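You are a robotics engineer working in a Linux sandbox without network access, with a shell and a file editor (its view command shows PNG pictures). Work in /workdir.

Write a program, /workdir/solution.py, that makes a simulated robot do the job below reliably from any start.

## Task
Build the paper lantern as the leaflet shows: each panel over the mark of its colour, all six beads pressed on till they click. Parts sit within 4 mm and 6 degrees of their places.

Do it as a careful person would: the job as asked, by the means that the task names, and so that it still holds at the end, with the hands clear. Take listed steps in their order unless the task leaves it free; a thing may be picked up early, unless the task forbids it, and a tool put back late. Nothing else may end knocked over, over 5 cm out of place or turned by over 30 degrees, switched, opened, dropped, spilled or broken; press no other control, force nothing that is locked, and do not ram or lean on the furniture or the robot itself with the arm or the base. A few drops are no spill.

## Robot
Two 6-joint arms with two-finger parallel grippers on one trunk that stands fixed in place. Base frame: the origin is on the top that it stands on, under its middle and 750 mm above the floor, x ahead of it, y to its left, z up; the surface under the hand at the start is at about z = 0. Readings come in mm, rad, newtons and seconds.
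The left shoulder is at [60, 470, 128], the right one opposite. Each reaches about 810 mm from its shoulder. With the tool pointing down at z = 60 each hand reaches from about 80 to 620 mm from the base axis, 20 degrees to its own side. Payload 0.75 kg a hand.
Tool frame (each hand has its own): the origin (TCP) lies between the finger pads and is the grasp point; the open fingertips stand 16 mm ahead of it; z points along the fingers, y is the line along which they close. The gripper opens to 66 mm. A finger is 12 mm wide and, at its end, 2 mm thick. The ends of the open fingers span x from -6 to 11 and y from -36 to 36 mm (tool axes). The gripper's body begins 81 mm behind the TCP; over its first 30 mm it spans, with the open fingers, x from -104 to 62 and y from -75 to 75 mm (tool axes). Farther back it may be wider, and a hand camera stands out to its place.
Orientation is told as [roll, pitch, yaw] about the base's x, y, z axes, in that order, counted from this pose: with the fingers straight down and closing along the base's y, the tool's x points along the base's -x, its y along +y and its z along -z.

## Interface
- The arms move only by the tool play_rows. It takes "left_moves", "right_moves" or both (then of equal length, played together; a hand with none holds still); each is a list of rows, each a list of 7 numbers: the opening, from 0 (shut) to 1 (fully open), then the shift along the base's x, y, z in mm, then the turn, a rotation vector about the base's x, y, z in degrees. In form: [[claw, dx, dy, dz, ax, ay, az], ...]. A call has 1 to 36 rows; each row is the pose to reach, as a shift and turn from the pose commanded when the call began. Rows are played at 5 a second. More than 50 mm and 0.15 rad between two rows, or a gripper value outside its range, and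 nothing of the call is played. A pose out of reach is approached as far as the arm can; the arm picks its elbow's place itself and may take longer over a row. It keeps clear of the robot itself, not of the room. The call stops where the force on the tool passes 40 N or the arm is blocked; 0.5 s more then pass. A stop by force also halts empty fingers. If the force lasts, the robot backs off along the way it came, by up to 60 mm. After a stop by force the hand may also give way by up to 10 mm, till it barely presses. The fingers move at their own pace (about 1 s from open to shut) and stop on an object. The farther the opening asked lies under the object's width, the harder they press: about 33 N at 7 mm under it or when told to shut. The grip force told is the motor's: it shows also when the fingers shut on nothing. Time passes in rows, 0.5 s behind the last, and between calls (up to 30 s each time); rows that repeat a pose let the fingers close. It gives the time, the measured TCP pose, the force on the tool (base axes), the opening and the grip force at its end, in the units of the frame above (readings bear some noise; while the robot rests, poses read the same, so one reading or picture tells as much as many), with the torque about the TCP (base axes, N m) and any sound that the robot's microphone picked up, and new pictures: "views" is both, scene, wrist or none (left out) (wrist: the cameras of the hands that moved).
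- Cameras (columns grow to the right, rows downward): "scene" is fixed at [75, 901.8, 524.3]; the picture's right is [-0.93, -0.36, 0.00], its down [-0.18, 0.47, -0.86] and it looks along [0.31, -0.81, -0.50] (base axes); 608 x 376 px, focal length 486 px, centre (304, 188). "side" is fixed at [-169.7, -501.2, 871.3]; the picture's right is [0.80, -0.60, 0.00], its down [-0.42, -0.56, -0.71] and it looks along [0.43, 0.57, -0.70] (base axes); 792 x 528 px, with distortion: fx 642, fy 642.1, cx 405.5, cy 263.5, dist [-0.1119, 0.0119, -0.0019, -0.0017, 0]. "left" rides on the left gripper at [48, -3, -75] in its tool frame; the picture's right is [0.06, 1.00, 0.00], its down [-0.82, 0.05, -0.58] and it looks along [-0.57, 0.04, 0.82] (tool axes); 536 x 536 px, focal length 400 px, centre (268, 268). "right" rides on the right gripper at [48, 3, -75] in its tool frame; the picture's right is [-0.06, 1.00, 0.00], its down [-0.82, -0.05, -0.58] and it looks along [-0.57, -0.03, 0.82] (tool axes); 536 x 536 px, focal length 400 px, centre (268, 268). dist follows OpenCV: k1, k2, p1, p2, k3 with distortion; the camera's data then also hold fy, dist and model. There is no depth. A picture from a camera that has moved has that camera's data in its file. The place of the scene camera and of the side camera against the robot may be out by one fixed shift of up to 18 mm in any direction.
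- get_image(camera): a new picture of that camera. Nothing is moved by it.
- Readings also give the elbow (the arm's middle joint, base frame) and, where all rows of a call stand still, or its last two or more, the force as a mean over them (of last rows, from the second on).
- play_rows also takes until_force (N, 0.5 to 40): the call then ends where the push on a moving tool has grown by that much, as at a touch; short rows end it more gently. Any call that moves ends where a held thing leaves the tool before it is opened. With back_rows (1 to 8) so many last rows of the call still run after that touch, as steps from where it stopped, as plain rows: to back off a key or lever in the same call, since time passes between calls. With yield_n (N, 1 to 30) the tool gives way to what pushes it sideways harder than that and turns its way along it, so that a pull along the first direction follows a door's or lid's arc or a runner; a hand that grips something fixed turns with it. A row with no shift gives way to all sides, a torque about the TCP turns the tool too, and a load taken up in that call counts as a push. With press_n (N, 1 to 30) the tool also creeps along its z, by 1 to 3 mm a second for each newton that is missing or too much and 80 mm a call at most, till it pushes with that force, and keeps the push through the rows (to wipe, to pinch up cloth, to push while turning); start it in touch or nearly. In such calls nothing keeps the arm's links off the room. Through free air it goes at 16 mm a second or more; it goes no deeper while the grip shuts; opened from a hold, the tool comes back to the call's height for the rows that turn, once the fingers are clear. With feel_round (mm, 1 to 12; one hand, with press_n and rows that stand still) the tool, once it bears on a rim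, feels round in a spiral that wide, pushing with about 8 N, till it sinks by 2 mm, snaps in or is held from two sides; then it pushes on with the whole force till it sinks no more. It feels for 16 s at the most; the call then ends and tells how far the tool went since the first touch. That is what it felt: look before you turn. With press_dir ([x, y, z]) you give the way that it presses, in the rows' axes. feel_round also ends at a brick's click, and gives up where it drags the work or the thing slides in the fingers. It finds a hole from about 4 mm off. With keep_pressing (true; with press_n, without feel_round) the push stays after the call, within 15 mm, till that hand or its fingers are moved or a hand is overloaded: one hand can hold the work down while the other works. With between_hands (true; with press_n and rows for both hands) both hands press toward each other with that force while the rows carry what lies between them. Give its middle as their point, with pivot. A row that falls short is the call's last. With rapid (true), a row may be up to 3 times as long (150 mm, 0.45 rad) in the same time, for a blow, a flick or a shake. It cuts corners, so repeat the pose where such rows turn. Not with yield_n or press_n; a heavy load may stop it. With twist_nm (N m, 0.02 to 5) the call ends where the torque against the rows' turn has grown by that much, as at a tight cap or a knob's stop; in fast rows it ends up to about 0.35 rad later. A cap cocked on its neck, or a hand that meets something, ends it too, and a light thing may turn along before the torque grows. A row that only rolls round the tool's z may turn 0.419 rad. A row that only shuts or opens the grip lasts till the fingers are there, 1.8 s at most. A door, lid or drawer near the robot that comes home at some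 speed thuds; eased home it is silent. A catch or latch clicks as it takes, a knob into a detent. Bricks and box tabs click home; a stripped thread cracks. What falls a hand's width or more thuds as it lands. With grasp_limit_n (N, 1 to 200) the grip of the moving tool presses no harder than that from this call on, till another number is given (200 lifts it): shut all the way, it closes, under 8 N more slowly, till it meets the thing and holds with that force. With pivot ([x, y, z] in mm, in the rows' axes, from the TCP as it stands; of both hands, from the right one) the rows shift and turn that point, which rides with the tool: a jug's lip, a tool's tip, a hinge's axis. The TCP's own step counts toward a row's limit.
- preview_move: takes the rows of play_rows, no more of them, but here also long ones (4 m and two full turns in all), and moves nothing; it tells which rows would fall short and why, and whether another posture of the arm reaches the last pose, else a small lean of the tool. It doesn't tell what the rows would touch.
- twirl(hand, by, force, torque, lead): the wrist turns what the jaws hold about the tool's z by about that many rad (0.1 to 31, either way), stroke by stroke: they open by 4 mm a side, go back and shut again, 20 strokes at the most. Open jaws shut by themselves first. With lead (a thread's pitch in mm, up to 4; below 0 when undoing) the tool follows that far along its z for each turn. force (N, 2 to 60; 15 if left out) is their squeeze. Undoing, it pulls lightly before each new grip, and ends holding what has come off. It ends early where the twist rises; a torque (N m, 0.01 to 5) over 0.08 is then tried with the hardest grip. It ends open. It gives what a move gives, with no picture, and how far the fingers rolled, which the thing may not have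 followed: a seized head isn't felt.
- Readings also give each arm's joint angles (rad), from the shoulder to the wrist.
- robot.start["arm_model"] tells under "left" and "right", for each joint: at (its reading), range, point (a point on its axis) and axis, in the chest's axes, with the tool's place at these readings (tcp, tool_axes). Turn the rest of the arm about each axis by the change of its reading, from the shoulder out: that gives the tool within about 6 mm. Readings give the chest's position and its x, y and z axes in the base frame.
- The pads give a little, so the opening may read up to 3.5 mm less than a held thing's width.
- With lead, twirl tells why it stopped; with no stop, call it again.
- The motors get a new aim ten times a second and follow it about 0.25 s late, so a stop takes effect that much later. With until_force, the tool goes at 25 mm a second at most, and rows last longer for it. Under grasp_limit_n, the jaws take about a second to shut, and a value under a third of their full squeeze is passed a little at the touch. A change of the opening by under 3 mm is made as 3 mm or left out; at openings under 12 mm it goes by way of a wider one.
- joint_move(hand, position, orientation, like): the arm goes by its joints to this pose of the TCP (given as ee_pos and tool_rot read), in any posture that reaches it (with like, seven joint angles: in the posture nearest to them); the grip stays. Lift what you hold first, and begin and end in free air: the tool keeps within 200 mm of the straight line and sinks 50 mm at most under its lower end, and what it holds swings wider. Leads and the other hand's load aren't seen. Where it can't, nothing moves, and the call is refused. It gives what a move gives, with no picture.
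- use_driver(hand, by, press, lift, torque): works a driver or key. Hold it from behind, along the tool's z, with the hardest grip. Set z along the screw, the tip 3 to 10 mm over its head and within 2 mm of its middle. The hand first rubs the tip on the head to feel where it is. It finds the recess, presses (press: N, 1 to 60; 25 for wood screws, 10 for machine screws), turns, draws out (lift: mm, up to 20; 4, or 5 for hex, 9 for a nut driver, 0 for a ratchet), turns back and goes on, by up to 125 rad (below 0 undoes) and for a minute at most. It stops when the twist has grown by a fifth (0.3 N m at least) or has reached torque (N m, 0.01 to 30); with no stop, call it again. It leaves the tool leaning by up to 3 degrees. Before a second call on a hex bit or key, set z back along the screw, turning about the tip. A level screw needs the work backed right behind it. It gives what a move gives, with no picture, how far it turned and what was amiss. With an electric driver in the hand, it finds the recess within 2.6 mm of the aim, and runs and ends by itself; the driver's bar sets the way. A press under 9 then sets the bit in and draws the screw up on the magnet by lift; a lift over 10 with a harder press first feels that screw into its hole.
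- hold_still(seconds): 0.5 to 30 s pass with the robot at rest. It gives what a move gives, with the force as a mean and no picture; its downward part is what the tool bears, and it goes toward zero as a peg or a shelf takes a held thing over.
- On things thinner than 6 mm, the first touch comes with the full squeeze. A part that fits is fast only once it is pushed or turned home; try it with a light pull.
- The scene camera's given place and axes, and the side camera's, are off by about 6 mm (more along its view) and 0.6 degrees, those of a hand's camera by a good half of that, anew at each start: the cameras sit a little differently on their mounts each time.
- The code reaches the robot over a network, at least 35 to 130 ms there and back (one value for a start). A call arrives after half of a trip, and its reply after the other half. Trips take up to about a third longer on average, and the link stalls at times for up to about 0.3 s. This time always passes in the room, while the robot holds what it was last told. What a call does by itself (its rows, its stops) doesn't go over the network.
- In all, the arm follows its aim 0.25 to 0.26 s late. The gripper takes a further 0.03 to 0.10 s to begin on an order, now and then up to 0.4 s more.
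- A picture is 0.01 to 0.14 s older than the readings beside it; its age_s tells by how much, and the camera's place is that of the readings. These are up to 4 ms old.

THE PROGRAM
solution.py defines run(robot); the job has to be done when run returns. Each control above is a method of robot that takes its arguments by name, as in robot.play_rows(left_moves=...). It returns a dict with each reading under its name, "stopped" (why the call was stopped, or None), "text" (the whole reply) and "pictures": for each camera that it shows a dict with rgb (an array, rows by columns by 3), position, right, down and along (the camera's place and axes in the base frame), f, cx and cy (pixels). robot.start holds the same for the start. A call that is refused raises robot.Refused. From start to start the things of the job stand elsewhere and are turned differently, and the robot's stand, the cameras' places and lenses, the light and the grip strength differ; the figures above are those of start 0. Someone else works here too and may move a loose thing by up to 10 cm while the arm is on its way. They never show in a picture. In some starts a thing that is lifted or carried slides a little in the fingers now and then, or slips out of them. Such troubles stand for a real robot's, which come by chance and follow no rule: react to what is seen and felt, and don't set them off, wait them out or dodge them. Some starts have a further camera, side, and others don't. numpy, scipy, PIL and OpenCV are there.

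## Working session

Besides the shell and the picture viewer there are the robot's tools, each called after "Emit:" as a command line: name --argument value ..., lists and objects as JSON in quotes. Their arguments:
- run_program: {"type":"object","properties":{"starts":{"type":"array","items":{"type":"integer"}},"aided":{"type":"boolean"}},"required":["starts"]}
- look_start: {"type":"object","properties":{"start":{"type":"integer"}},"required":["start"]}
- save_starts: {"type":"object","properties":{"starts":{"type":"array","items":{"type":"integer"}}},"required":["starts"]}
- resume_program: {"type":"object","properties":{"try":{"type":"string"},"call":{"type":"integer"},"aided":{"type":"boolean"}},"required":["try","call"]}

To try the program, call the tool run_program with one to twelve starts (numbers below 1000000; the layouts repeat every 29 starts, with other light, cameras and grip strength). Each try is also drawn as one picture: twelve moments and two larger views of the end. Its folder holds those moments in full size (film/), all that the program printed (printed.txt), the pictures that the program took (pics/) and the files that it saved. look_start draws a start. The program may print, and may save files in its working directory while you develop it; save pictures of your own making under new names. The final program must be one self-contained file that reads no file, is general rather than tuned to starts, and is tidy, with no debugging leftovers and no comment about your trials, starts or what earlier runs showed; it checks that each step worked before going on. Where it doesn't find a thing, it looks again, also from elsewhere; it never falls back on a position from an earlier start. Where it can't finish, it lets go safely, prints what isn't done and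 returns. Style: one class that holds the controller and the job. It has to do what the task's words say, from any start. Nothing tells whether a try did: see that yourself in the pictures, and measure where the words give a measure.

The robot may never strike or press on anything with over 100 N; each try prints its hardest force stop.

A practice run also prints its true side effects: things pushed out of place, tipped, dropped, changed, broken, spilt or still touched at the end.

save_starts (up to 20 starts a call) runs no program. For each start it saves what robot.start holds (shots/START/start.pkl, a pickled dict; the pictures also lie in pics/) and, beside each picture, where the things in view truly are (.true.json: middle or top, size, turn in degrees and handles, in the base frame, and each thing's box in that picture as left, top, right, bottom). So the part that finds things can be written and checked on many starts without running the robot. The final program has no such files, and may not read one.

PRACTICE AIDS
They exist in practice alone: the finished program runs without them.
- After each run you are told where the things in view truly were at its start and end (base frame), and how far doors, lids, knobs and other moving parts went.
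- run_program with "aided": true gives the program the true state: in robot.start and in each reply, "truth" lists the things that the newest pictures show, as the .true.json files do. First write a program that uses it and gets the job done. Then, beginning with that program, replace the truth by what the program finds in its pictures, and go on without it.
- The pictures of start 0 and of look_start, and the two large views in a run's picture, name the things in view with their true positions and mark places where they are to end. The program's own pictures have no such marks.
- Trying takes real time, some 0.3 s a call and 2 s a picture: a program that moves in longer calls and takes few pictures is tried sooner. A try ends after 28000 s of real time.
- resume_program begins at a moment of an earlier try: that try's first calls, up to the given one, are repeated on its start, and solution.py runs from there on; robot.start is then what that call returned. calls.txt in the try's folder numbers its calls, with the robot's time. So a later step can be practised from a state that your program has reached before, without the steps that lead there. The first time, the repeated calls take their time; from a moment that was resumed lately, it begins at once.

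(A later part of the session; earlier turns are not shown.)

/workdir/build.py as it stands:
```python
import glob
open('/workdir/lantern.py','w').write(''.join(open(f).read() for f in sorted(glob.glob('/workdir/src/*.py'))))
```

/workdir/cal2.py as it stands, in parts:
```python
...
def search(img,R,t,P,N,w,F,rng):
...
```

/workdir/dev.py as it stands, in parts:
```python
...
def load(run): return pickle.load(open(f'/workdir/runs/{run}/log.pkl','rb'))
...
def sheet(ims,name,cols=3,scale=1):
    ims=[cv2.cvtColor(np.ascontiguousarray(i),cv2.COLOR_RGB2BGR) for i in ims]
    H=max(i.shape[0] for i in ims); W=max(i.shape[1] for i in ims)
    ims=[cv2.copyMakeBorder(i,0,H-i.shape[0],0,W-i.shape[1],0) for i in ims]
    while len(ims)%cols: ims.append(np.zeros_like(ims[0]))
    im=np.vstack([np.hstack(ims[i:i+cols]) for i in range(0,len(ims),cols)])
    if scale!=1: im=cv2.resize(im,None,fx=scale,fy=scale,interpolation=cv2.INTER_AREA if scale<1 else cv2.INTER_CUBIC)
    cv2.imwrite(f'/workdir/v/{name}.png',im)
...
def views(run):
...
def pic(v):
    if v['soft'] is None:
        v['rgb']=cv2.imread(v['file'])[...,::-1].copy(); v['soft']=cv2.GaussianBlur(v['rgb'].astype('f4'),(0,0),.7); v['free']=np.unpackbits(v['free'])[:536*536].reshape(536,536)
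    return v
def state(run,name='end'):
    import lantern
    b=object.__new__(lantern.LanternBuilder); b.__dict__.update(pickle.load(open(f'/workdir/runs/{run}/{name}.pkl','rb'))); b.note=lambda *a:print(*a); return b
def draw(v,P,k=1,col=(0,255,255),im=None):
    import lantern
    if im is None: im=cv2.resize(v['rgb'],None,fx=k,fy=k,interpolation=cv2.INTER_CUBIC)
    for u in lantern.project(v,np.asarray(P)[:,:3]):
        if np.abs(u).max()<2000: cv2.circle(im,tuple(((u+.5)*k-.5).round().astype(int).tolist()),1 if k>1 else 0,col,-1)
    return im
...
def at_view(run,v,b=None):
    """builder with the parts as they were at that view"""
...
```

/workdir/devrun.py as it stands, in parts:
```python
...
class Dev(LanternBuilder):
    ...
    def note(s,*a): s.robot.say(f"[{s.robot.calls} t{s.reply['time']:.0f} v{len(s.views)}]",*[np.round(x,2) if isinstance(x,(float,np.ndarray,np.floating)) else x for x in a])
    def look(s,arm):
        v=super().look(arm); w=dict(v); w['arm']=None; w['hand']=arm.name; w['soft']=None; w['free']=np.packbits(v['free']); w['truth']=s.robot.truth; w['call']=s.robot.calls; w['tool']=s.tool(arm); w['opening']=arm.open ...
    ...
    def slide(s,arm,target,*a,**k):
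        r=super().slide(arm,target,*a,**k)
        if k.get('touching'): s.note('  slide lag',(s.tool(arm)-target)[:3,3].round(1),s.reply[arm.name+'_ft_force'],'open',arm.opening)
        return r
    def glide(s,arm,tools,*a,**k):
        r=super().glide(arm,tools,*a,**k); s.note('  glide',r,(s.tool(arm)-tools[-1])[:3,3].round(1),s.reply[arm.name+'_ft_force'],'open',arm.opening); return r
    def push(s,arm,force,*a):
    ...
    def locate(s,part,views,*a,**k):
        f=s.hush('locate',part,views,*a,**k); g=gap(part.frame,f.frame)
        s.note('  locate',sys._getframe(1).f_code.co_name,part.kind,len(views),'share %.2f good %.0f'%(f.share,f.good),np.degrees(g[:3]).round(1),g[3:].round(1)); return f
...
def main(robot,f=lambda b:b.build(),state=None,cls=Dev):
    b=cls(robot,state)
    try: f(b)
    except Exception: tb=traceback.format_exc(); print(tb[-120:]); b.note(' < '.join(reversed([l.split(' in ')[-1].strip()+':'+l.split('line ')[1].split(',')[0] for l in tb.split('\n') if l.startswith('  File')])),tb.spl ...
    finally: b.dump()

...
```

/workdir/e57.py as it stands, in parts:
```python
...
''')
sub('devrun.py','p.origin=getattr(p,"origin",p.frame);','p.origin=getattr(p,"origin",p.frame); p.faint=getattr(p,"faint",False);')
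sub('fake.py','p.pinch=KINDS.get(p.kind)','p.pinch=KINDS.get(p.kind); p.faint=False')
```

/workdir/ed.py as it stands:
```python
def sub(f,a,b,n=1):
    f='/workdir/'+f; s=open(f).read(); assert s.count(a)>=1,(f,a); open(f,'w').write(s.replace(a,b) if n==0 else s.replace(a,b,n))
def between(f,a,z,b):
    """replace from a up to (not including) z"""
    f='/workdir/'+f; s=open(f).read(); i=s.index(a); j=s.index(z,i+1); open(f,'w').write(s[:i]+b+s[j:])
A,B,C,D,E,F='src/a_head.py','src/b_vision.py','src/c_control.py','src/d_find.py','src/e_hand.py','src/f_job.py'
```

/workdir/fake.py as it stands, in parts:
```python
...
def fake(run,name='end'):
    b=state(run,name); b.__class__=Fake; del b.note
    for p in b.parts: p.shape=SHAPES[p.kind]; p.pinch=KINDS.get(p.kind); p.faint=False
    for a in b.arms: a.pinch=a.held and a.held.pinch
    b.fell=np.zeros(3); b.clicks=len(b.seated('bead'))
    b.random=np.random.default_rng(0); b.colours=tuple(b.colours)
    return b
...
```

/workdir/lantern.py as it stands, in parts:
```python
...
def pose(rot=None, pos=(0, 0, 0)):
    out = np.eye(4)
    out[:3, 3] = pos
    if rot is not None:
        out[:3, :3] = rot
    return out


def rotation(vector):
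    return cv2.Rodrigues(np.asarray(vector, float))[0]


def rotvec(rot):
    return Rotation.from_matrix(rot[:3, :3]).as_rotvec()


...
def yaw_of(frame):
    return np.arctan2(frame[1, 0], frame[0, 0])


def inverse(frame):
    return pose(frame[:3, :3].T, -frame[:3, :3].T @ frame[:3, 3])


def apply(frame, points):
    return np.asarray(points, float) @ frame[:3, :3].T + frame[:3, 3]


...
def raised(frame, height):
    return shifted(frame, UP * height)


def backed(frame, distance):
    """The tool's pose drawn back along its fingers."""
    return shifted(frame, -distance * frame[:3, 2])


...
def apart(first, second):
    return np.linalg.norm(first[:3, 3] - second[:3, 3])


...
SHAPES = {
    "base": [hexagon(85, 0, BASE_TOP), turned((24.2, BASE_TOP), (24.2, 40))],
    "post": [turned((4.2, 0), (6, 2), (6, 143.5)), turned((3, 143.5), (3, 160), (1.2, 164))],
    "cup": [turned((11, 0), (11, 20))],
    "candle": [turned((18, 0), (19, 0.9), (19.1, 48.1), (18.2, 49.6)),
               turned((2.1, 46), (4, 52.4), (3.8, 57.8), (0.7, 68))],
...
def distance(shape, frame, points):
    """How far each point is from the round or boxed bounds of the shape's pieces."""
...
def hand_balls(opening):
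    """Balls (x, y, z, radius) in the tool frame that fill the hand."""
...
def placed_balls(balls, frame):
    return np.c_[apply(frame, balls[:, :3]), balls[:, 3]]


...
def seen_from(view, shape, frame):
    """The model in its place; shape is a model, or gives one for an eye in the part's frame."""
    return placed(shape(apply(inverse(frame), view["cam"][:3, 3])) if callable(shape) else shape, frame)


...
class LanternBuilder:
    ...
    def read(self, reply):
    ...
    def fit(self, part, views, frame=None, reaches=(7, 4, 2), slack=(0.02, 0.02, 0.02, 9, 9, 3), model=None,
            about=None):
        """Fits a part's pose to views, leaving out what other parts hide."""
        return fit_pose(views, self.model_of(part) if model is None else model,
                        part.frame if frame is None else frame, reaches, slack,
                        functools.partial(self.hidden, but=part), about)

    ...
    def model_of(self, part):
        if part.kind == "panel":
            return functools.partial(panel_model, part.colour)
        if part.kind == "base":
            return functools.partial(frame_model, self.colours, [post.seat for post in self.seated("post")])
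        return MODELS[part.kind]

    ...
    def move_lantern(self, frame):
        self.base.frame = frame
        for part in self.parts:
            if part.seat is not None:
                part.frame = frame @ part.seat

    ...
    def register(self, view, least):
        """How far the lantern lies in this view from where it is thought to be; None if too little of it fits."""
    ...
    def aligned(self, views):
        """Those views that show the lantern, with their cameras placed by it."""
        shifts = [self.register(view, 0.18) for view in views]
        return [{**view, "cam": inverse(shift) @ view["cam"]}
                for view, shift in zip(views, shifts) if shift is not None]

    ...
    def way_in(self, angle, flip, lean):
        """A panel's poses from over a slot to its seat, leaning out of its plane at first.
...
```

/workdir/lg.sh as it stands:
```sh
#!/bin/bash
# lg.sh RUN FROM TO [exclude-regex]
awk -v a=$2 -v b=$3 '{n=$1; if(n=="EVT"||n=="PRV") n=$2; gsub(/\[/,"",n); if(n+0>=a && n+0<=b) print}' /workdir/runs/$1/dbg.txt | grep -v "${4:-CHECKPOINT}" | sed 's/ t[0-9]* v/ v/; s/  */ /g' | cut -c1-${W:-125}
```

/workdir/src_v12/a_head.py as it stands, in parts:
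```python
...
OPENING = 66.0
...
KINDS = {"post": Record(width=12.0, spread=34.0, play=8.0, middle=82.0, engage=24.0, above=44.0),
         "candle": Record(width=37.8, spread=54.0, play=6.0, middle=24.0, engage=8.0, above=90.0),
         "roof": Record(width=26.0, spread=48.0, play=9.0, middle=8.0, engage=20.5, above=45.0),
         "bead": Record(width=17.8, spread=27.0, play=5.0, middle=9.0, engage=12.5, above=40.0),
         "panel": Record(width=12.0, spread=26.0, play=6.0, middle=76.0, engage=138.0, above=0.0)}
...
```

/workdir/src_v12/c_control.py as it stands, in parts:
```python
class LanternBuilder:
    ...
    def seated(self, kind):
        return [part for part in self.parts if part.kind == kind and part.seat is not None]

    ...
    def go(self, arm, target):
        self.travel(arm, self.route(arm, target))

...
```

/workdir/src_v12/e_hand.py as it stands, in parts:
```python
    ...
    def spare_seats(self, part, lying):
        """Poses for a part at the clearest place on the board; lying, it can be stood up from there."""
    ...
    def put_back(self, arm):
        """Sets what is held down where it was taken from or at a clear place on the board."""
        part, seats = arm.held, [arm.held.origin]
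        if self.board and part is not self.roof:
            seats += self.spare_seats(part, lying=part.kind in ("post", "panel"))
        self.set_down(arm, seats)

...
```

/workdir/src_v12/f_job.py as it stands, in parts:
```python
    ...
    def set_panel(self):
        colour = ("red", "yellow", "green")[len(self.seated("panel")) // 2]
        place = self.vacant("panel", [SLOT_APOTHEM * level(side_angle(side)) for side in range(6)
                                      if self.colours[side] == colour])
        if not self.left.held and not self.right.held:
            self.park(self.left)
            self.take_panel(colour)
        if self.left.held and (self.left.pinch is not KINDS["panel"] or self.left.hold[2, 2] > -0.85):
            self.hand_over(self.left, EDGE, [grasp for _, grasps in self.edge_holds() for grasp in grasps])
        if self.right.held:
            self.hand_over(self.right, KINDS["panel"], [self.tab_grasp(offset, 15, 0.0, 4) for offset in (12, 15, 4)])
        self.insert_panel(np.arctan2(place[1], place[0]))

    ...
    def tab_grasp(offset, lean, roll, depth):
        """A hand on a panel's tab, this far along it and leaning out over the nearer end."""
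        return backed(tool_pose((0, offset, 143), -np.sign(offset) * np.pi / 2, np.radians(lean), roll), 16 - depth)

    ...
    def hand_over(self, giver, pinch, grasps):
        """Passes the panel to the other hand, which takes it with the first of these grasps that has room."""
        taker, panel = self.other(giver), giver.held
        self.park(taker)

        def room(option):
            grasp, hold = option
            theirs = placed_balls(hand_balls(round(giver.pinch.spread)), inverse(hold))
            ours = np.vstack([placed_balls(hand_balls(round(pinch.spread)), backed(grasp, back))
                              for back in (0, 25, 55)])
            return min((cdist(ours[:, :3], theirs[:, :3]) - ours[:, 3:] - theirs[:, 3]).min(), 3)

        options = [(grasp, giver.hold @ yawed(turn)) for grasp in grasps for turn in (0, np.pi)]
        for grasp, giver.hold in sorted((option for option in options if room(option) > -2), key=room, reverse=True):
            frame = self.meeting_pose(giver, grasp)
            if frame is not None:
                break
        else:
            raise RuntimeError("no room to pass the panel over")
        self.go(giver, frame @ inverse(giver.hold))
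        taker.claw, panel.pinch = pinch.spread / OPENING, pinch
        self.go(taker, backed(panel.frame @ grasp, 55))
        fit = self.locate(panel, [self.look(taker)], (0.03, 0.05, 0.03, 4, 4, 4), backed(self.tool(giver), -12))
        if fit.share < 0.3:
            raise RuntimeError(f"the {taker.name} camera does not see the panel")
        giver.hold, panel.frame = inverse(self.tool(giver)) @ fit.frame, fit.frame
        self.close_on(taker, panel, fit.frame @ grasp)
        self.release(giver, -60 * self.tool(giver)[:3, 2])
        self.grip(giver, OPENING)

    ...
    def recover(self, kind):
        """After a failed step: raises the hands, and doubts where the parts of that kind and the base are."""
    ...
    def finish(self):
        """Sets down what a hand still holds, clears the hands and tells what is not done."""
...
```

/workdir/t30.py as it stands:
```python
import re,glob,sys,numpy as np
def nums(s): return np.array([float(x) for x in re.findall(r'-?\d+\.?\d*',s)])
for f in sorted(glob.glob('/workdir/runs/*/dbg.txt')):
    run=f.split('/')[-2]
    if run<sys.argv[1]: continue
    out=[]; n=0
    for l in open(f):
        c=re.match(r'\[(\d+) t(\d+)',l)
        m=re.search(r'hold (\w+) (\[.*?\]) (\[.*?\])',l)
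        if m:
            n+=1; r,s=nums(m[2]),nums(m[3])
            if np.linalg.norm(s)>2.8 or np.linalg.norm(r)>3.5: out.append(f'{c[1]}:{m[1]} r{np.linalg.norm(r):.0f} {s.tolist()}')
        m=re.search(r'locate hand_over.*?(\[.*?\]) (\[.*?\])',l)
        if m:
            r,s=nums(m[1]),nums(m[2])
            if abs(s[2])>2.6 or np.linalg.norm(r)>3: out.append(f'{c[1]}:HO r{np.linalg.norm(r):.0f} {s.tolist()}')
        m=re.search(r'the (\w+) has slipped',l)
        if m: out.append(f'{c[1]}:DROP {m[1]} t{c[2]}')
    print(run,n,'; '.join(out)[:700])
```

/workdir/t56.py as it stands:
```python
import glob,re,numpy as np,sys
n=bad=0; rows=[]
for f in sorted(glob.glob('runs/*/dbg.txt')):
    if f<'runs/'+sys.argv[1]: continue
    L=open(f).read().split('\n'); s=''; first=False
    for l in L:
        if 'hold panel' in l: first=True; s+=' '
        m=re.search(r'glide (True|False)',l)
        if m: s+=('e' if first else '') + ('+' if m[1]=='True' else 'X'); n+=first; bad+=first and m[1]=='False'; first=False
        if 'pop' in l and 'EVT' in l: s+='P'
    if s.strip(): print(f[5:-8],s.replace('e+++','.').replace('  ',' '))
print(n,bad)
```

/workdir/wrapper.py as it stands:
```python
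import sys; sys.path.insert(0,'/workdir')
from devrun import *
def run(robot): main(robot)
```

```bash
cd /workdir && cat > t70.py <<'EOF'
from dev import *
from lantern import *
def setup(run,i,colour):
    V=views(run); own=pic(V[i]); others=[pic(V[j]) for j in (i-2,i-1) if V[j]['hand']!=own['hand']]
    b=at_view(run,own); b.colours=tuple(b.colours)
    for a in b.arms: a.held=None
    F=own['held'][0][1]; part=min([p for p in b.parts if p.kind==own['held'][0][0]],key=lambda p:apart(p.frame,F)); part.frame=F; part.colour=colour; part.seat=None
    b.move_lantern(b.register(own,0.28)@b.base.frame)
    return b,part,[own]+b.aligned(others),own['tool']
if __name__=='__main__':
    run,i,colour=sys.argv[1],int(sys.argv[2]),sys.argv[3]
    b,part,vs,tool=setup(run,i,colour); first=part.frame; about=backed(tool,-12); res=[]
    for rot in (-0.18,-0.135,-0.09,-0.045,0,0.045,0.09,0.135,0.18):
        for sunk in (-7,0,7):
            st=about@pose(rotation((0,rot,0)),(0,0,sunk))@inverse(about)@first
            f=b.fit(part,vs,st,(14,8,4,2),(0.03,0.06,0.03,4,1,4),about=about); d=inverse(about)@f.frame@inverse(first)@about
            res.append((f.good,f)); print(rot,sunk,'%.2f %.0f'%(f.share,f.good),np.degrees(rotvec(d)).round(1),d[:3,3].round(1))
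    f=max(res,key=lambda r:r[0])[1]; ims=[]
    for v in vs:
        im=draw(v,seen_from(v,b.model_of(part),f.frame),2,(0,255,255)); im=draw(v,seen_from(v,b.model_of(part),first),2,(255,0,255),im); ims.append(im[:,250:850])
    sheet(ims,'a',3)
EOF
python3 t70.py 069_start205 132 yellow
```

```text
-0.18 -7 0.12 60 [-1.3 -8.9 -0.3] [  1.7  -0.8 -10.1]
-0.18 0 0.13 64 [-0.9 -9.3 -0.4] [2.8 0.4 0.2]
-0.18 7 0.13 65 [ -0.3 -10.3   0.3] [4.1 1.4 2.7]
-0.135 -7 0.12 59 [-1.3 -8.3 -0.8] [  2.4  -0.8 -10.8]
-0.135 0 0.13 65 [-0.7 -5.7 -0.5] [2.7 0.7 0.1]
-0.135 7 0.13 63 [ 1.  -9.3 -0.1] [4.3 0.9 2.3]
-0.09 -7 0.12 61 [-1.1 -2.8 -0. ] [ 0.8 -0.5 -9. ]
-0.09 0 0.37 181 [-0.3  0.1  0.5] [ 1.3  1.4 -1. ]
-0.09 7 0.17 86 [-0.5 -3.8 -0.3] [ 2.4  0.9 -0.2]
-0.045 -7 0.39 189 [-0.3  0.1  0.5] [ 1.1  1.5 -1.1]
-0.045 0 0.37 182 [-0.3  0.1  0.4] [ 1.2  1.5 -1.1]
-0.045 7 0.36 177 [-0.3  0.1  0.5] [ 1.2  1.5 -1. ]
0 -7 0.39 190 [-0.2  0.1  0.4] [ 1.2  1.5 -1.1]
0 0 0.39 191 [-0.3  0.1  0.5] [ 1.2  1.5 -1.1]
0 7 0.30 149 [-0.4  0.   0.9] [ 4.4  1.2 11.1]
0.045 -7 0.37 182 [-0.3  0.1  0.5] [ 1.1  1.5 -1.1]
0.045 0 0.41 198 [-0.3  0.2  0.4] [ 1.1  1.6 -1. ]
0.045 7 0.27 131 [-0.3  0.1  0.8] [3.7 1.3 8.3]
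0.09 -7 0.24 117 [-0.3  2.2  0. ] [ 0.4  1.4 -1.6]
0.09 0 0.39 189 [-0.3  0.1  0.5] [ 1.2  1.6 -1. ]
0.09 7 0.29 143 [-0.4  0.1  0.9] [ 4.4  1.2 11.2]
0.135 -7 0.16 80 [-0.2  5.3 -0. ] [-0.1  1.1 -3.2]
0.135 0 0.23 113 [-0.3  2.6  0.2] [ 0.8  1.5 -1.8]
0.135 7 0.17 81 [-0.7  3.1  0.5] [ 3.6  0.9 11.3]
0.18 -7 0.12 60 [-0.4 10.4 -0.9] [-1.3  0.3 -6.4]
0.18 0 0.16 77 [-0.3  5.2 -0.3] [ 0.6  1.2 -2.6]
0.18 7 0.15 72 [-0.6  7.5  1. ] [2.3 0.7 9. ]
```

View /workdir/v/a.png

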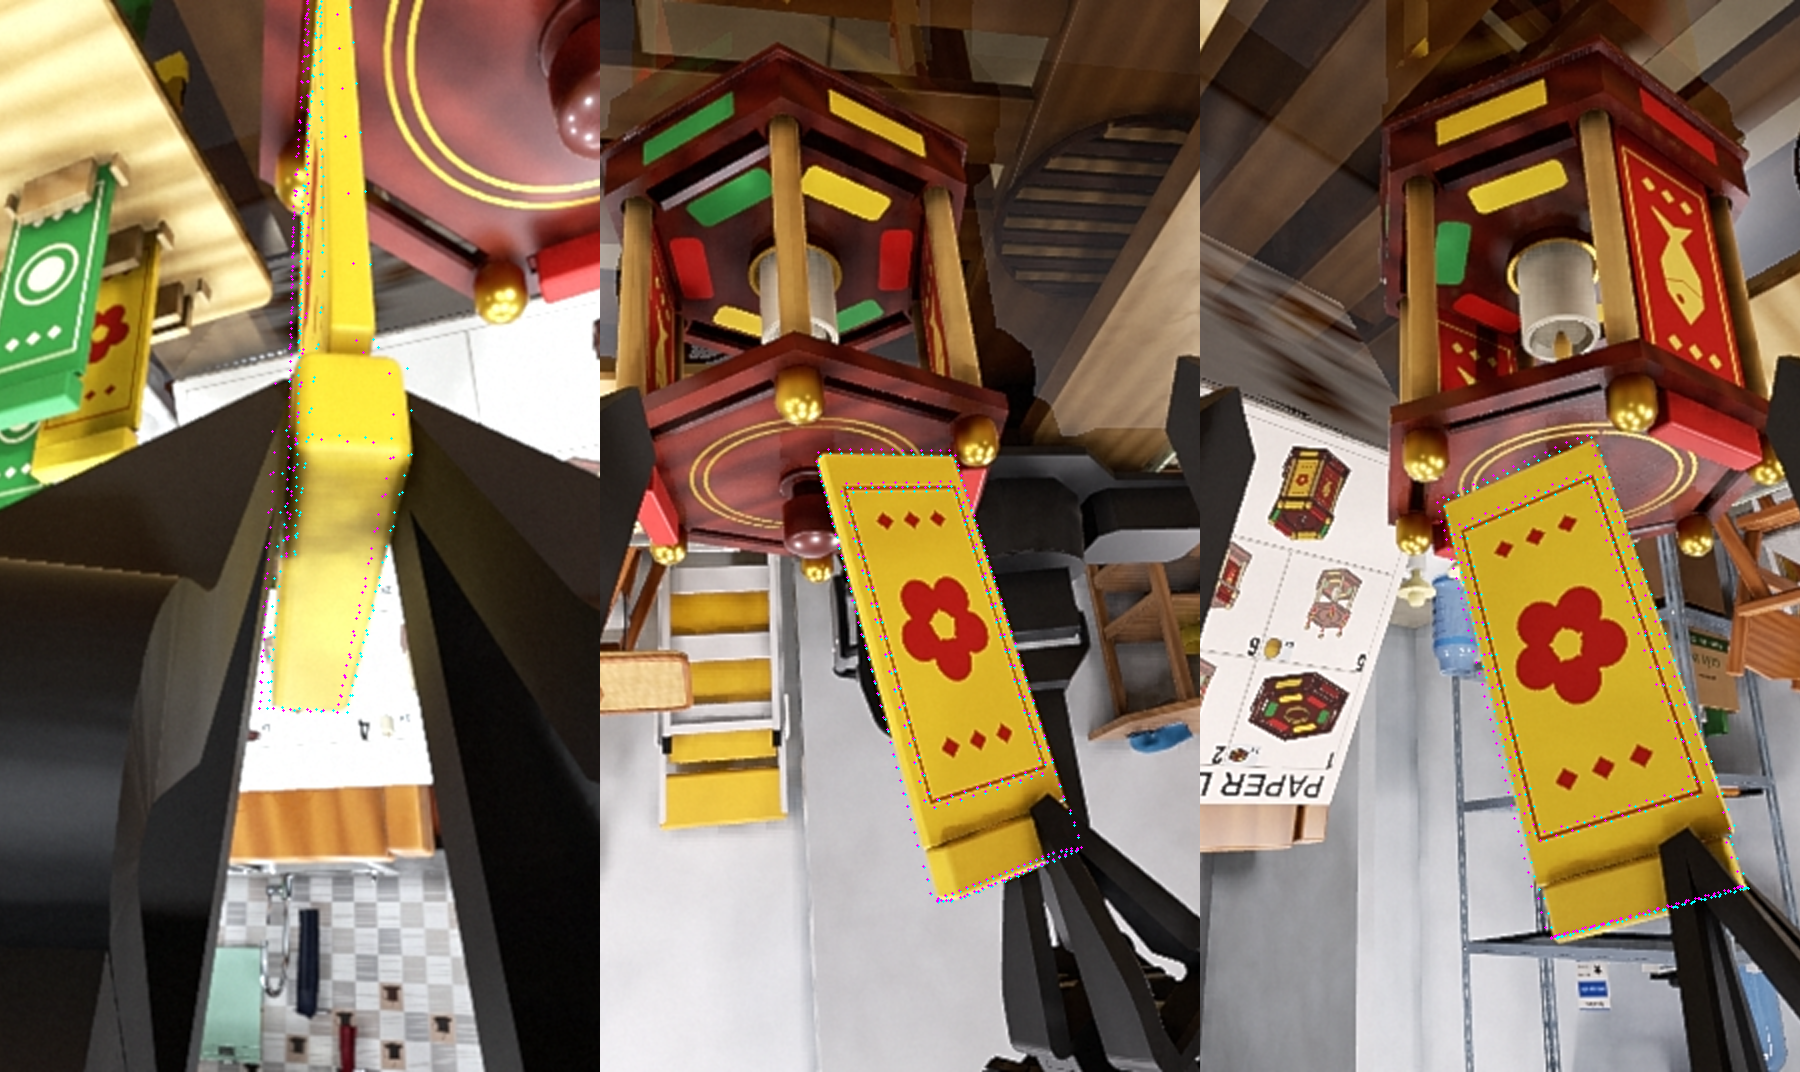

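```bash
cd /workdir && cat > t71.py <<'EOF'
from dev import *
from lantern import *
import glob,re
b=state('069_start205','t628'); a=b.left; T=inverse(a.hold); print('tool in panel',T[:3,3],T[:3,2])
B=placed_balls(hand_balls(11),T); print('lowest',(B[:,2]-B[:,3]).min())
for p in b.parts: p.shape=SHAPES[p.kind]
b.colours=tuple(b.colours)
ang=yaw_of(inverse(b.base.frame)@pose(None,a.held.frame[:3,3])@np.eye(4)); v=apply(inverse(b.base.frame),a.held.frame[:3,3]); ang=np.arctan2(v[1],v[0]); ang=np.round((ang-np.pi/6)/(np.pi/3))*np.pi/3+np.pi/6
for flip in (0,np.pi):
    w=b.way_in(ang,flip,0)[-1]; print(flip,w[:3,3],(w@T)[:3,3]-w[:3,3])
    for up in (0,2,4,6,8):
        BB=placed_balls(B,raised(w,up)); print(up,[ (p.kind,round((distance(p.shape,p.frame,BB[:,:3])-BB[:,3]).min(),1)) for p in b.parts if p.kind in('roof','bead') and (distance(p.shape,p.frame,BB[:,:3])-BB[:,3]).min()<8])
# stats: depth of holds over all recent runs
for f in sorted(glob.glob('runs/06*/views.pkl')):
    run=f.split('/')[1]
    try: V=pickle.load(open(f,'rb'))
    except Exception: continue
    out=[]
    for i,v in enumerate(V[:-1]):
        if v['hand']=='left' and v['held'] and v['held'][0][0]=='panel' and V[i-1]['hand']=='right' and V[i-1]['held'] and V[i-2]['hand']=='right' and V[i-2]['held']:
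            pass
    L=open('runs/'+run+'/dbg.txt').read().split('\n'); s=[]; k=0
    for l in L:
        if 'hold panel' in l: k=0
        m=re.search(r'glide (True|False) \[(.*?)\]',l)
        if m:
            k+=1; z=float(m[2].split()[2])
            if k==2: z0=z; s.append('|%.0f'%z)
            if k>2 and (k%2==1): s.append('%s%.1f'%('+' if m[1]=='True' else 'X',z-z0))
    if s and '205' not in run: print(run,' '.join(s))
EOF
python3 t71.py
```

```text
tool in panel [  0.2   13.71 150.48] [-0.01 -0.27 -0.96]
lowest 133.1413467047051
0 [260.84  62.71  22.22] [ 12.69  -5.75 150.45]
0 [('bead', np.float64(6.0)), ('roof', np.float64(-3.9))]
2 [('bead', np.float64(7.1)), ('roof', np.float64(-1.9))]
4 [('bead', np.float64(7.7)), ('roof', np.float64(0.1))]
6 [('bead', np.float64(7.9)), ('roof', np.float64(2.1))]
8 [('roof', np.float64(4.1))]
3.141592653589793 [260.84  62.71  22.22] [-12.46   5.19 150.5 ]
0 [('bead', np.float64(6.0)), ('roof', np.float64(-3.9))]
2 [('bead', np.float64(7.1)), ('roof', np.float64(-1.9))]
4 [('bead', np.float64(7.7)), ('roof', np.float64(0.1))]
6 [('bead', np.float64(8.0)), ('roof', np.float64(2.1))]
8 [('roof', np.float64(4.1))]
064_start128 |154 +2.2 |151 +4.8 |151 +5.4 |156 X9.9 X9.4 +2.3 |154 +1.8 |152 +3.6
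064_start137 |155 +1.1 |151 +2.3 |154 +0.5 |152 +3.1 |152 +2.6 |151 +2.9
064_start149 |154 +2.6 |154 +1.3 |154 +0.8 |153 +1.9 |154 +0.8 |153 X7.6 X7.5 +2.3
065_start138 |155 +1.7 |152 X10.8 X10.4 X10.1 X9.8 X9.7 +3.5 |152 +2.8 |153 +2.5 |150 +5.4 |156 +2.0
065_start140 |155 +-0.3 |155 +3.3 |156 +0.9 |152 +2.3 |153 X7.2 X6.5 +2.0 |157 X6.5 X6.2 +0.0
065_start143 |154 +0.7 |153 +2.3 |152 +3.4 |153 +2.5 |152 +3.1 |151 +4.1
065_start144 |156 +0.1 |151 +3.6 |155 +1.4 |154 +1.8 |152 X7.8 X7.3 +3.2 |154 +1.5
066_start168 |154 +1.3 |149 +5.6 |152 +3.1 |154 X11.1 X10.6 +2.7 |154 +1.1 |157 +1.3
066_start178 |152 +3.8 |155 +0.3 |151 X10.1 X9.8 +3.6 |160 +1.8 |152 +4.2 |148 +7.2
069_start203 |158 +0.8 |155 +1.3 |155 +0.2 |154 +2.3 |153 +2.1 |150 +5.5
069_start208 |155 +0.9 |154 +2.1 |154 +2.0 |151 +3.3 |155 +0.1 |154 +1.1
069_start211 |155 +1.0 |151 +3.8 |151 +4.3 |157 +1.1 |155 X5.1 +0.4 |154 +0.9
069_start215 |156 +0.4 |152 +3.4 |151 +4.4 |154 X8.8 X8.6 +1.6 |152 +3.9 |154 +1.4
069_start220 |155 +1.7 |150 +5.7 |149 +6.2 |156 +2.3 |152 +3.0 |152 +2.7
```

```bash
cd /workdir && cat > e1.py <<'EOF'
from ed import *
sub(F,'''        taker.claw, panel.pinch = pinch.spread / OPENING, pinch
        self.go(taker, backed(panel.frame @ grasp, 55))
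        fit = self.locate(panel, [self.look(taker)], (0.03, 0.05, 0.03, 4, 4, 4), backed(self.tool(giver), -12))
''','''        taker.claw, panel.pinch, views = pinch.spread / OPENING, pinch, []
        for beside in ((0, 55 * (-1) ** self.failures, -105), (0, 0, -55)):
            self.go(taker, panel.frame @ grasp @ pose(None, beside))
            views.append(self.look(taker))
        fit = self.locate(panel, views, (0.03, 0.05, 0.03, 4, 4, 4), backed(self.tool(giver), -12))
''')
sub(F,'self.tab_grasp(offset, 15, 0.0, 4)','self.tab_grasp(offset, 15, 0.0, 3)')
sub(F,'''        if self.left.held and (self.left.pinch is not KINDS["panel"] or self.left.hold[2, 2] > -0.85):
''','''        if self.left.held and (self.left.pinch is not KINDS["panel"] or self.left.hold[2, 2] > -0.85
                               or self.failures % 3 == 2):
''')
sub(E,'''            seats += self.spare_seats(part, lying=part.kind in ("post", "panel"))
''','''            lean = pose(rotation((0, 1.0 * (part.kind in ("post", "panel")), 0)))
            seats += [seat @ lean for seat in self.spare_seats(part, False)]
''')
sub('devrun.py',"s.note('  glide',r,(s.tool(arm)-tools[-1])[:3,3].round(1),","s.note('  glide',r,(s.tool(arm)-tools[-1])[:3,3].round(1),'lag %.1f'%(arm.held.frame[2,3]-tools[-1][2,3]),")
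sub('devrun.py',"'open',arm.opening)\n    def locate","'open',arm.opening,'z %.1f'%inverse(arm.hold)[2,3])\n    def locate")
EOF
python3 e1.py && python3 build.py && cat > t72.py <<'EOF'
from fake import *
b=fake('069_start205','t628'); b.failures=2; b.set_panel(); print('ok',len(b.seated('panel')))
b=fake('069_start205','t628'); b.failures=0; b.finish(); print(b.left.held)
b=fake('069_start205','s16'); b.failures=0
for k in range(4): b.set_panel()
print('ok')
EOF
time python3 t72.py
```

```text
ok 3
Not done: the panels
None
ok
real	0m19.515s
user	0m19.563s
sys	0m0.104s
```

Emit:
resume_program --try "069_start205" --call 567

```text
start 205: the program ran to its end; ended at 1390 s after 155 calls; force stops 0; side effects: none; picture: runs/070_start205/film.png
truly, at the start (base frame, mm): lantern base middle [285.0, 129.0, 20.0], turned -83.0 degrees; bamboo post middle [470.0, 455.0, 90.0], turned -90.0 degrees; bamboo post middle [470.0, 380.0, 90.0], turned -90.0 degrees; bamboo post middle [470.0, 305.0, 90.0], turned -90.0 degrees; bamboo post middle [410.0, 455.0, 90.0], turned -90.0 degrees; bamboo post middle [410.0, 380.0, 90.0], turned -90.0 degrees; bamboo post middle [410.0, 305.0, 90.0], turned -90.0 degrees; battery candle middle [215.0, 424.0, 42.0], turned 81.0 degrees; lantern roof middle [184.0, -151.0, 30.0], turned -151.0 degrees; red lantern panel middle [469.0, -110.0, 84.0], turned -87.0 degrees; yellow lantern panel middle [423.0, -113.0, 84.0], turned -87.0 degrees; green lantern panel middle [377.0, -115.0, 84.0], turned -87.0 degrees; red lantern panel middle [429.0, -202.0, 84.0], turned -87.0 degrees; yellow lantern panel middle [383.0, -205.0, 84.0], turned -87.0 degrees; green lantern panel middle [475.0, -200.0,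 84.0], turned -87.0 degrees; gold bead middle [272.0, 344.0, 18.0], turned -105.0 degrees
truly, at the end (base frame, mm): lantern base middle [285.0, 129.0, 20.0], turned -83.0 degrees; bamboo post middle [276.0, 210.0, 90.0], turned -134.0 degrees; bamboo post middle [352.0, 178.0, 90.0], turned -130.0 degrees; bamboo post middle [361.0, 96.0, 90.0], turned -144.0 degrees; bamboo post middle [210.0, 161.0, 90.0], turned -153.0 degrees; bamboo post middle [220.0, 80.0, 90.0], turned -144.0 degrees; bamboo post middle [295.0, 47.0, 90.0], turned -136.0 degrees; battery candle middle [285.0, 128.0, 66.0], turned -47.0 degrees; lantern roof middle [285.0, 129.0, 174.0], turned -143.0 degrees; red lantern panel middle [215.0, 120.0, 100.0], turned -84.0 degrees; yellow lantern panel middle [314.0, 193.0, 100.0], turned -23.0 degrees; green lantern panel middle [328.0, 72.0, 100.0], turned -144.0 degrees; red lantern panel middle [356.0, 136.0, 100.0], turned -84.0 degrees; yellow lantern panel middle [258.0, 64.0, 100.0], turned -23.0 degrees; green lantern panel middle [243.0, 185.0, 100.0], turned -143.0 degrees; gold bead middle [361.0, 96.0, 170.0], turned -128.0 degrees
The lantern is built.
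```

```bash
cd /workdir && W=150 ./lg.sh 070_start205 0 9999 | grep 'hand_over\|hold panel\|glide\|TROUB'; python3 t30.py 069 | tail -20; python3 t56.py 069
```

```text
[583 v3] locate hand_over panel 2 share 0.64 good 136 [ 0.1 0.3 -2.1] [-1.7 1.2 -1.7]
[598 v6] locate check_hold panel 3 share 0.38 good 184 [-0.2 0.2 -0.8] [-2.1 -0.9 0.2]
[598 v6] locate check_hold panel 3 share 0.38 good 185 [ 0. -0. -0.1] [-0. -0. 0.1]
[598 v6] locate check_hold panel 3 share 0.38 good 188 [-0.2 0.1 -0.9] [-2. -0.9 7. ]
[598 v6] locate check_hold panel 3 share 0.38 good 186 [-0. 0. -0.] [-0.1 -0. 0.2]
[598 v6] locate check_hold panel 3 share 0.29 good 142 [-0.1 -0. -1.2] [ 0.6 -1.9 0.4]
[598 v6] locate check_hold panel 3 share 0.30 good 150 [ 0.1 -0.1 -0.1] [ 0.1 0.1 -0. ]
[598 v6] locate check_hold panel 3 share 0.30 good 148 [-0. -0.1 -1.2] [ 0.8 -2. 6.7]
[598 v6] locate check_hold panel 3 share 0.30 good 148 [ 0.1 -0. -0.1] [-0.1 0. 0.1]
[598 v6] hold panel [0.6 0.1 0.7] [ 0.8 0.1 -0.4] open 10.8 z 152.9
[601 v6] glide True [-18.8 6.7 152.8] lag 0.2 [-2.7, 5.1, -5.7] open 10.8
[602 v6] glide True [-15.5 7.1 151.4] lag -1.6 [1.0, -0.5, 1.8] open 10.8
[603 v6] glide True [-15.1 7.4 155.4] lag 2.6 [0.6, -1.9, 7.8] open 10.8
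[621 v10] locate hand_over panel 2 share 0.55 good 117 [-0.5 1.5 -2.1] [-5. -1.6 -0.6]
[635 v13] locate check_hold panel 3 share 0.29 good 144 [-0. -0.5 -0.2] [ 0.2 -0.2 -0.6]
[635 v13] locate check_hold panel 3 share 0.30 good 149 [0. 0. 0.] [-0. 0. 0.1]
[635 v13] locate check_hold panel 3 share 0.29 good 141 [ 0. -0.4 -0.2] [ 0.1 -0.2 6.4]
[635 v13] locate check_hold panel 3 share 0.30 good 147 [-0. -0.1 0. ] [ 0.2 -0.1 0.1]
[635 v13] locate check_hold panel 3 share 0.26 good 126 [ 0.2 -0.8 -1.2] [ 3.4 -1.2 -1.2]
[635 v13] locate check_hold panel 3 share 0.25 good 124 [0.1 0.1 0. ] [ 0. 0. -0.]
[635 v13] locate check_hold panel 3 share 0.23 good 111 [ 0.1 -0.9 -1. ] [ 3.6 -1.4 5.8]
[635 v13] locate check_hold panel 3 share 0.26 good 126 [ 0.2 0. -0.4] [-0.1 0.2 -0. ]
[635 v13] hold panel [-0. -0.4 0.2] [0.8 0. 0.7] open 10.8 z 156.3
[638 v13] glide True [-17.1 5.5 154.3] lag -1.9 [-3.6, 3.0, -3.4] open 10.8
[639 v13] glide True [-14.6 6.9 154.7] lag -1.7 [0.3, 0.4, 0.7] open 10.8
[640 v13] glide True [-15.1 6.6 156.6] lag 0.4 [1.1, -0.8, 7.2] open 10.8
[658 v17] locate hand_over panel 2 share 0.54 good 115 [-0.4 0.7 -2.3] [-3.1 -1.5 -2.9]
[672 v20] locate check_hold panel 3 share 0.60 good 221 [ 0.3 -0.5 0.3] [0.3 0.5 0.7]
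[672 v20] hold panel [-0.2 0.6 -0.1] [-0.7 0.5 -0.9] open 10.8 z 151.7
[677 v20] glide True [ 8.3 27.5 150.8] lag 0.3 [2.6, -1.6, 2.0] open 10.8
[678 v20] glide True [ 15.3 12.5 150.4] lag -1.3 [8.0, -6.5, 1.7] open 10.8
[679 v20] glide True [ 15.8 11.9 155.6] lag 4.0 [3.4, -2.7, 7.2] open 10.8
[697 v24] locate hand_over panel 2 share 0.55 good 116 [ 0.1 -0.2 -2.4] [-1.1 -0.2 -1.1]
[711 v27] locate check_hold panel 3 share 0.52 good 250 [ 0.7 -0.2 0.3] [-0.3 1.6 -0.6]
[711 v27] hold panel [ 0.2 0.4 -0.5] [0.2 0.2 0. ] open 10.8 z 153.2
[714 v27] glide True [ 16.8 12.8 152.2] lag -0.7 [4.9, -3.8, 3.7] open 10.8
[715 v27] glide True [ 13.1 11.6 152.3] lag -0.9 [1.0, -0.9, 1.3] open 10.8
[716 v27] glide True [ 14.1 12.2 155.2] lag 2.2 [2.4, -1.8, 9.8] open 10.8
069_start203 25 302:bead r4 [2.8, -0.7, -3.4]; 1340:HO r1 [3.4, -0.9, -2.8]
069_start205 21 325:bead r4 [-0.1, 0.1, 1.3]; 429:bead r5 [1.8, 0.0, -3.3]; 482:bead r5 [-0.7, -0.1, 1.5]; 511:HO r4 [0.0, 12.7, -1.5]; 524:panel r5 [-1.4, 1.5, 4.5]; 543:HO r6 [1.1, 16.2, -0.2]; 557:panel r6 [2.2, 1.7, 5.9]; 580:HO r2 [-2.5, 2.5, -2.7]
069_start208 22 378:bead r4 [-0.5, 0.0, 1.8]; 510:bead r4 [0.3, 0.1, 0.7]; 621:panel r2 [-1.9, 0.3, 3.3]
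069_start211 27 507:bead r1 [1.8, -0.2, -2.5]; 617:bead r0 [1.6, -0.1, -2.5]; 651:bead r6 [0.6, -0.0, 0.0]; 689:bead r5 [-0.4, -0.3, 0.9]; 910:HO r2 [-3.5, -3.7, -5.2]; 923:panel r4 [-1.0, -0.3, 2.7]
069_start215 22 61:post r0 [-1.2, -0.5, 2.7]; 355:bead r5 [0.6, -0.9, -1.2]; 594:bead r5 [1.0, -0.8, -0.6]; 650:bead r6 [-0.2, -0.6, -0.6]
069_start220 21 96:post r0 [-1.5, 0.5, 2.6]; 592:bead r5 [1.0, -0.1, -1.7]; 777:panel r1 [-2.6, 0.3, 1.5]; 814:panel r1 [-2.2, 0.6, 2.4]; 852:panel r1 [-2.8, 0.5, 2.2]
070_start205 4 658:HO r2 [-3.1, -1.5, -2.9]
069_start203  . . . . . .
069_start205  . .     e++X+X+X+X+X+X+X+X+X+X+X+X+X+X+X++     e++X+X+X+X+X+X+X+X+X+X+X+X+X+X+X++     e++X+X+X+X+X+X+X+X+X+X+X+X+X+X+X++     e++X+X+X+X+X+X+X+X+X+X+X+X+X+X+X++
069_start208  .     .     .     .     . .
069_start211  . .     .     . e++X++ .
069_start215  . . .     e++X+X++ . .
069_start220  . .     .     . . .
070_start205      .     . . .
40 0
```

```bash
cd /workdir && python3 - <<'EOF'
from ed import *
sub(F,'self.tab_grasp(offset, 15, 0.0, 3)','self.tab_grasp(offset, 15, 0.0, 1)')
EOF
python3 build.py && cat > solution.py <<'EOF'
import sys; sys.path.insert(0,'/workdir')
from devrun import *
def f(b):
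    b.failures=2; b.mark=lambda n:None; b.recover('panel'); b.set_panel(); b.failures=0
    def no(angle): raise RuntimeError('test')
    b.insert_panel=no
    try: b.set_panel()
    except RuntimeError: b.finish()
def run(robot): main(robot,f)
EOF
```

```text
(no output)
```

Emit:
resume_program --try "069_start205" --call 628

```text
start 205: the program ran to its end; ended at 1354 s after 77 calls; force stops 0; side effects: none; picture: runs/071_start205/film.png
truly, at the start (base frame, mm): lantern base middle [285.0, 129.0, 20.0], turned -83.0 degrees; bamboo post middle [470.0, 455.0, 90.0], turned -90.0 degrees; bamboo post middle [470.0, 380.0, 90.0], turned -90.0 degrees; bamboo post middle [470.0, 305.0, 90.0], turned -90.0 degrees; bamboo post middle [410.0, 455.0, 90.0], turned -90.0 degrees; bamboo post middle [410.0, 380.0, 90.0], turned -90.0 degrees; bamboo post middle [410.0, 305.0, 90.0], turned -90.0 degrees; battery candle middle [215.0, 424.0, 42.0], turned 81.0 degrees; lantern roof middle [184.0, -151.0, 30.0], turned -151.0 degrees; red lantern panel middle [469.0, -110.0, 84.0], turned -87.0 degrees; yellow lantern panel middle [423.0, -113.0, 84.0], turned -87.0 degrees; green lantern panel middle [377.0, -115.0, 84.0], turned -87.0 degrees; red lantern panel middle [429.0, -202.0, 84.0], turned -87.0 degrees; yellow lantern panel middle [383.0, -205.0, 84.0], turned -87.0 degrees; green lantern panel middle [475.0, -200.0, 84.0], turned -87.0 degrees; gold bead middle [272.0, 344.0, 18.0], turned -105.0 degrees
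truly, at the end (base frame, mm): lantern base middle [285.0, 129.0, 20.0], turned -83.0 degrees; bamboo post middle [276.0, 210.0, 90.0], turned -139.0 degrees; bamboo post middle [352.0, 178.0, 90.0], turned -128.0 degrees; bamboo post middle [361.0, 96.0, 90.0], turned -144.0 degrees; bamboo post middle [211.0, 161.0, 90.0], turned -154.0 degrees; bamboo post middle [220.0, 80.0, 90.0], turned -154.0 degrees; bamboo post middle [295.0, 47.0, 90.0], turned -134.0 degrees; battery candle middle [285.0, 128.0, 66.0], turned -47.0 degrees; lantern roof middle [286.0, 129.0, 174.0], turned -144.0 degrees; red lantern panel middle [215.0, 120.0, 100.0], turned -83.0 degrees; yellow lantern panel middle [336.0, 373.0, 12.0], turned -12.0 degrees; green lantern panel middle [377.0, -117.0, 84.0], turned -87.0 degrees; red lantern panel middle [356.0, 136.0, 100.0], turned -83.0 degrees; yellow lantern panel middle [258.0, 64.0, 100.0], turned -24.0 degrees; green lantern panel middle [473.0, -202.0, 84.0], turned -87.0 degrees; gold bead middle [362.0, 95.0, 170.0], turned -128.0 degrees
Not done: the panels
```

```bash
cd /workdir && cp wrapper.py solution.py
```

```text
(no output)
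```

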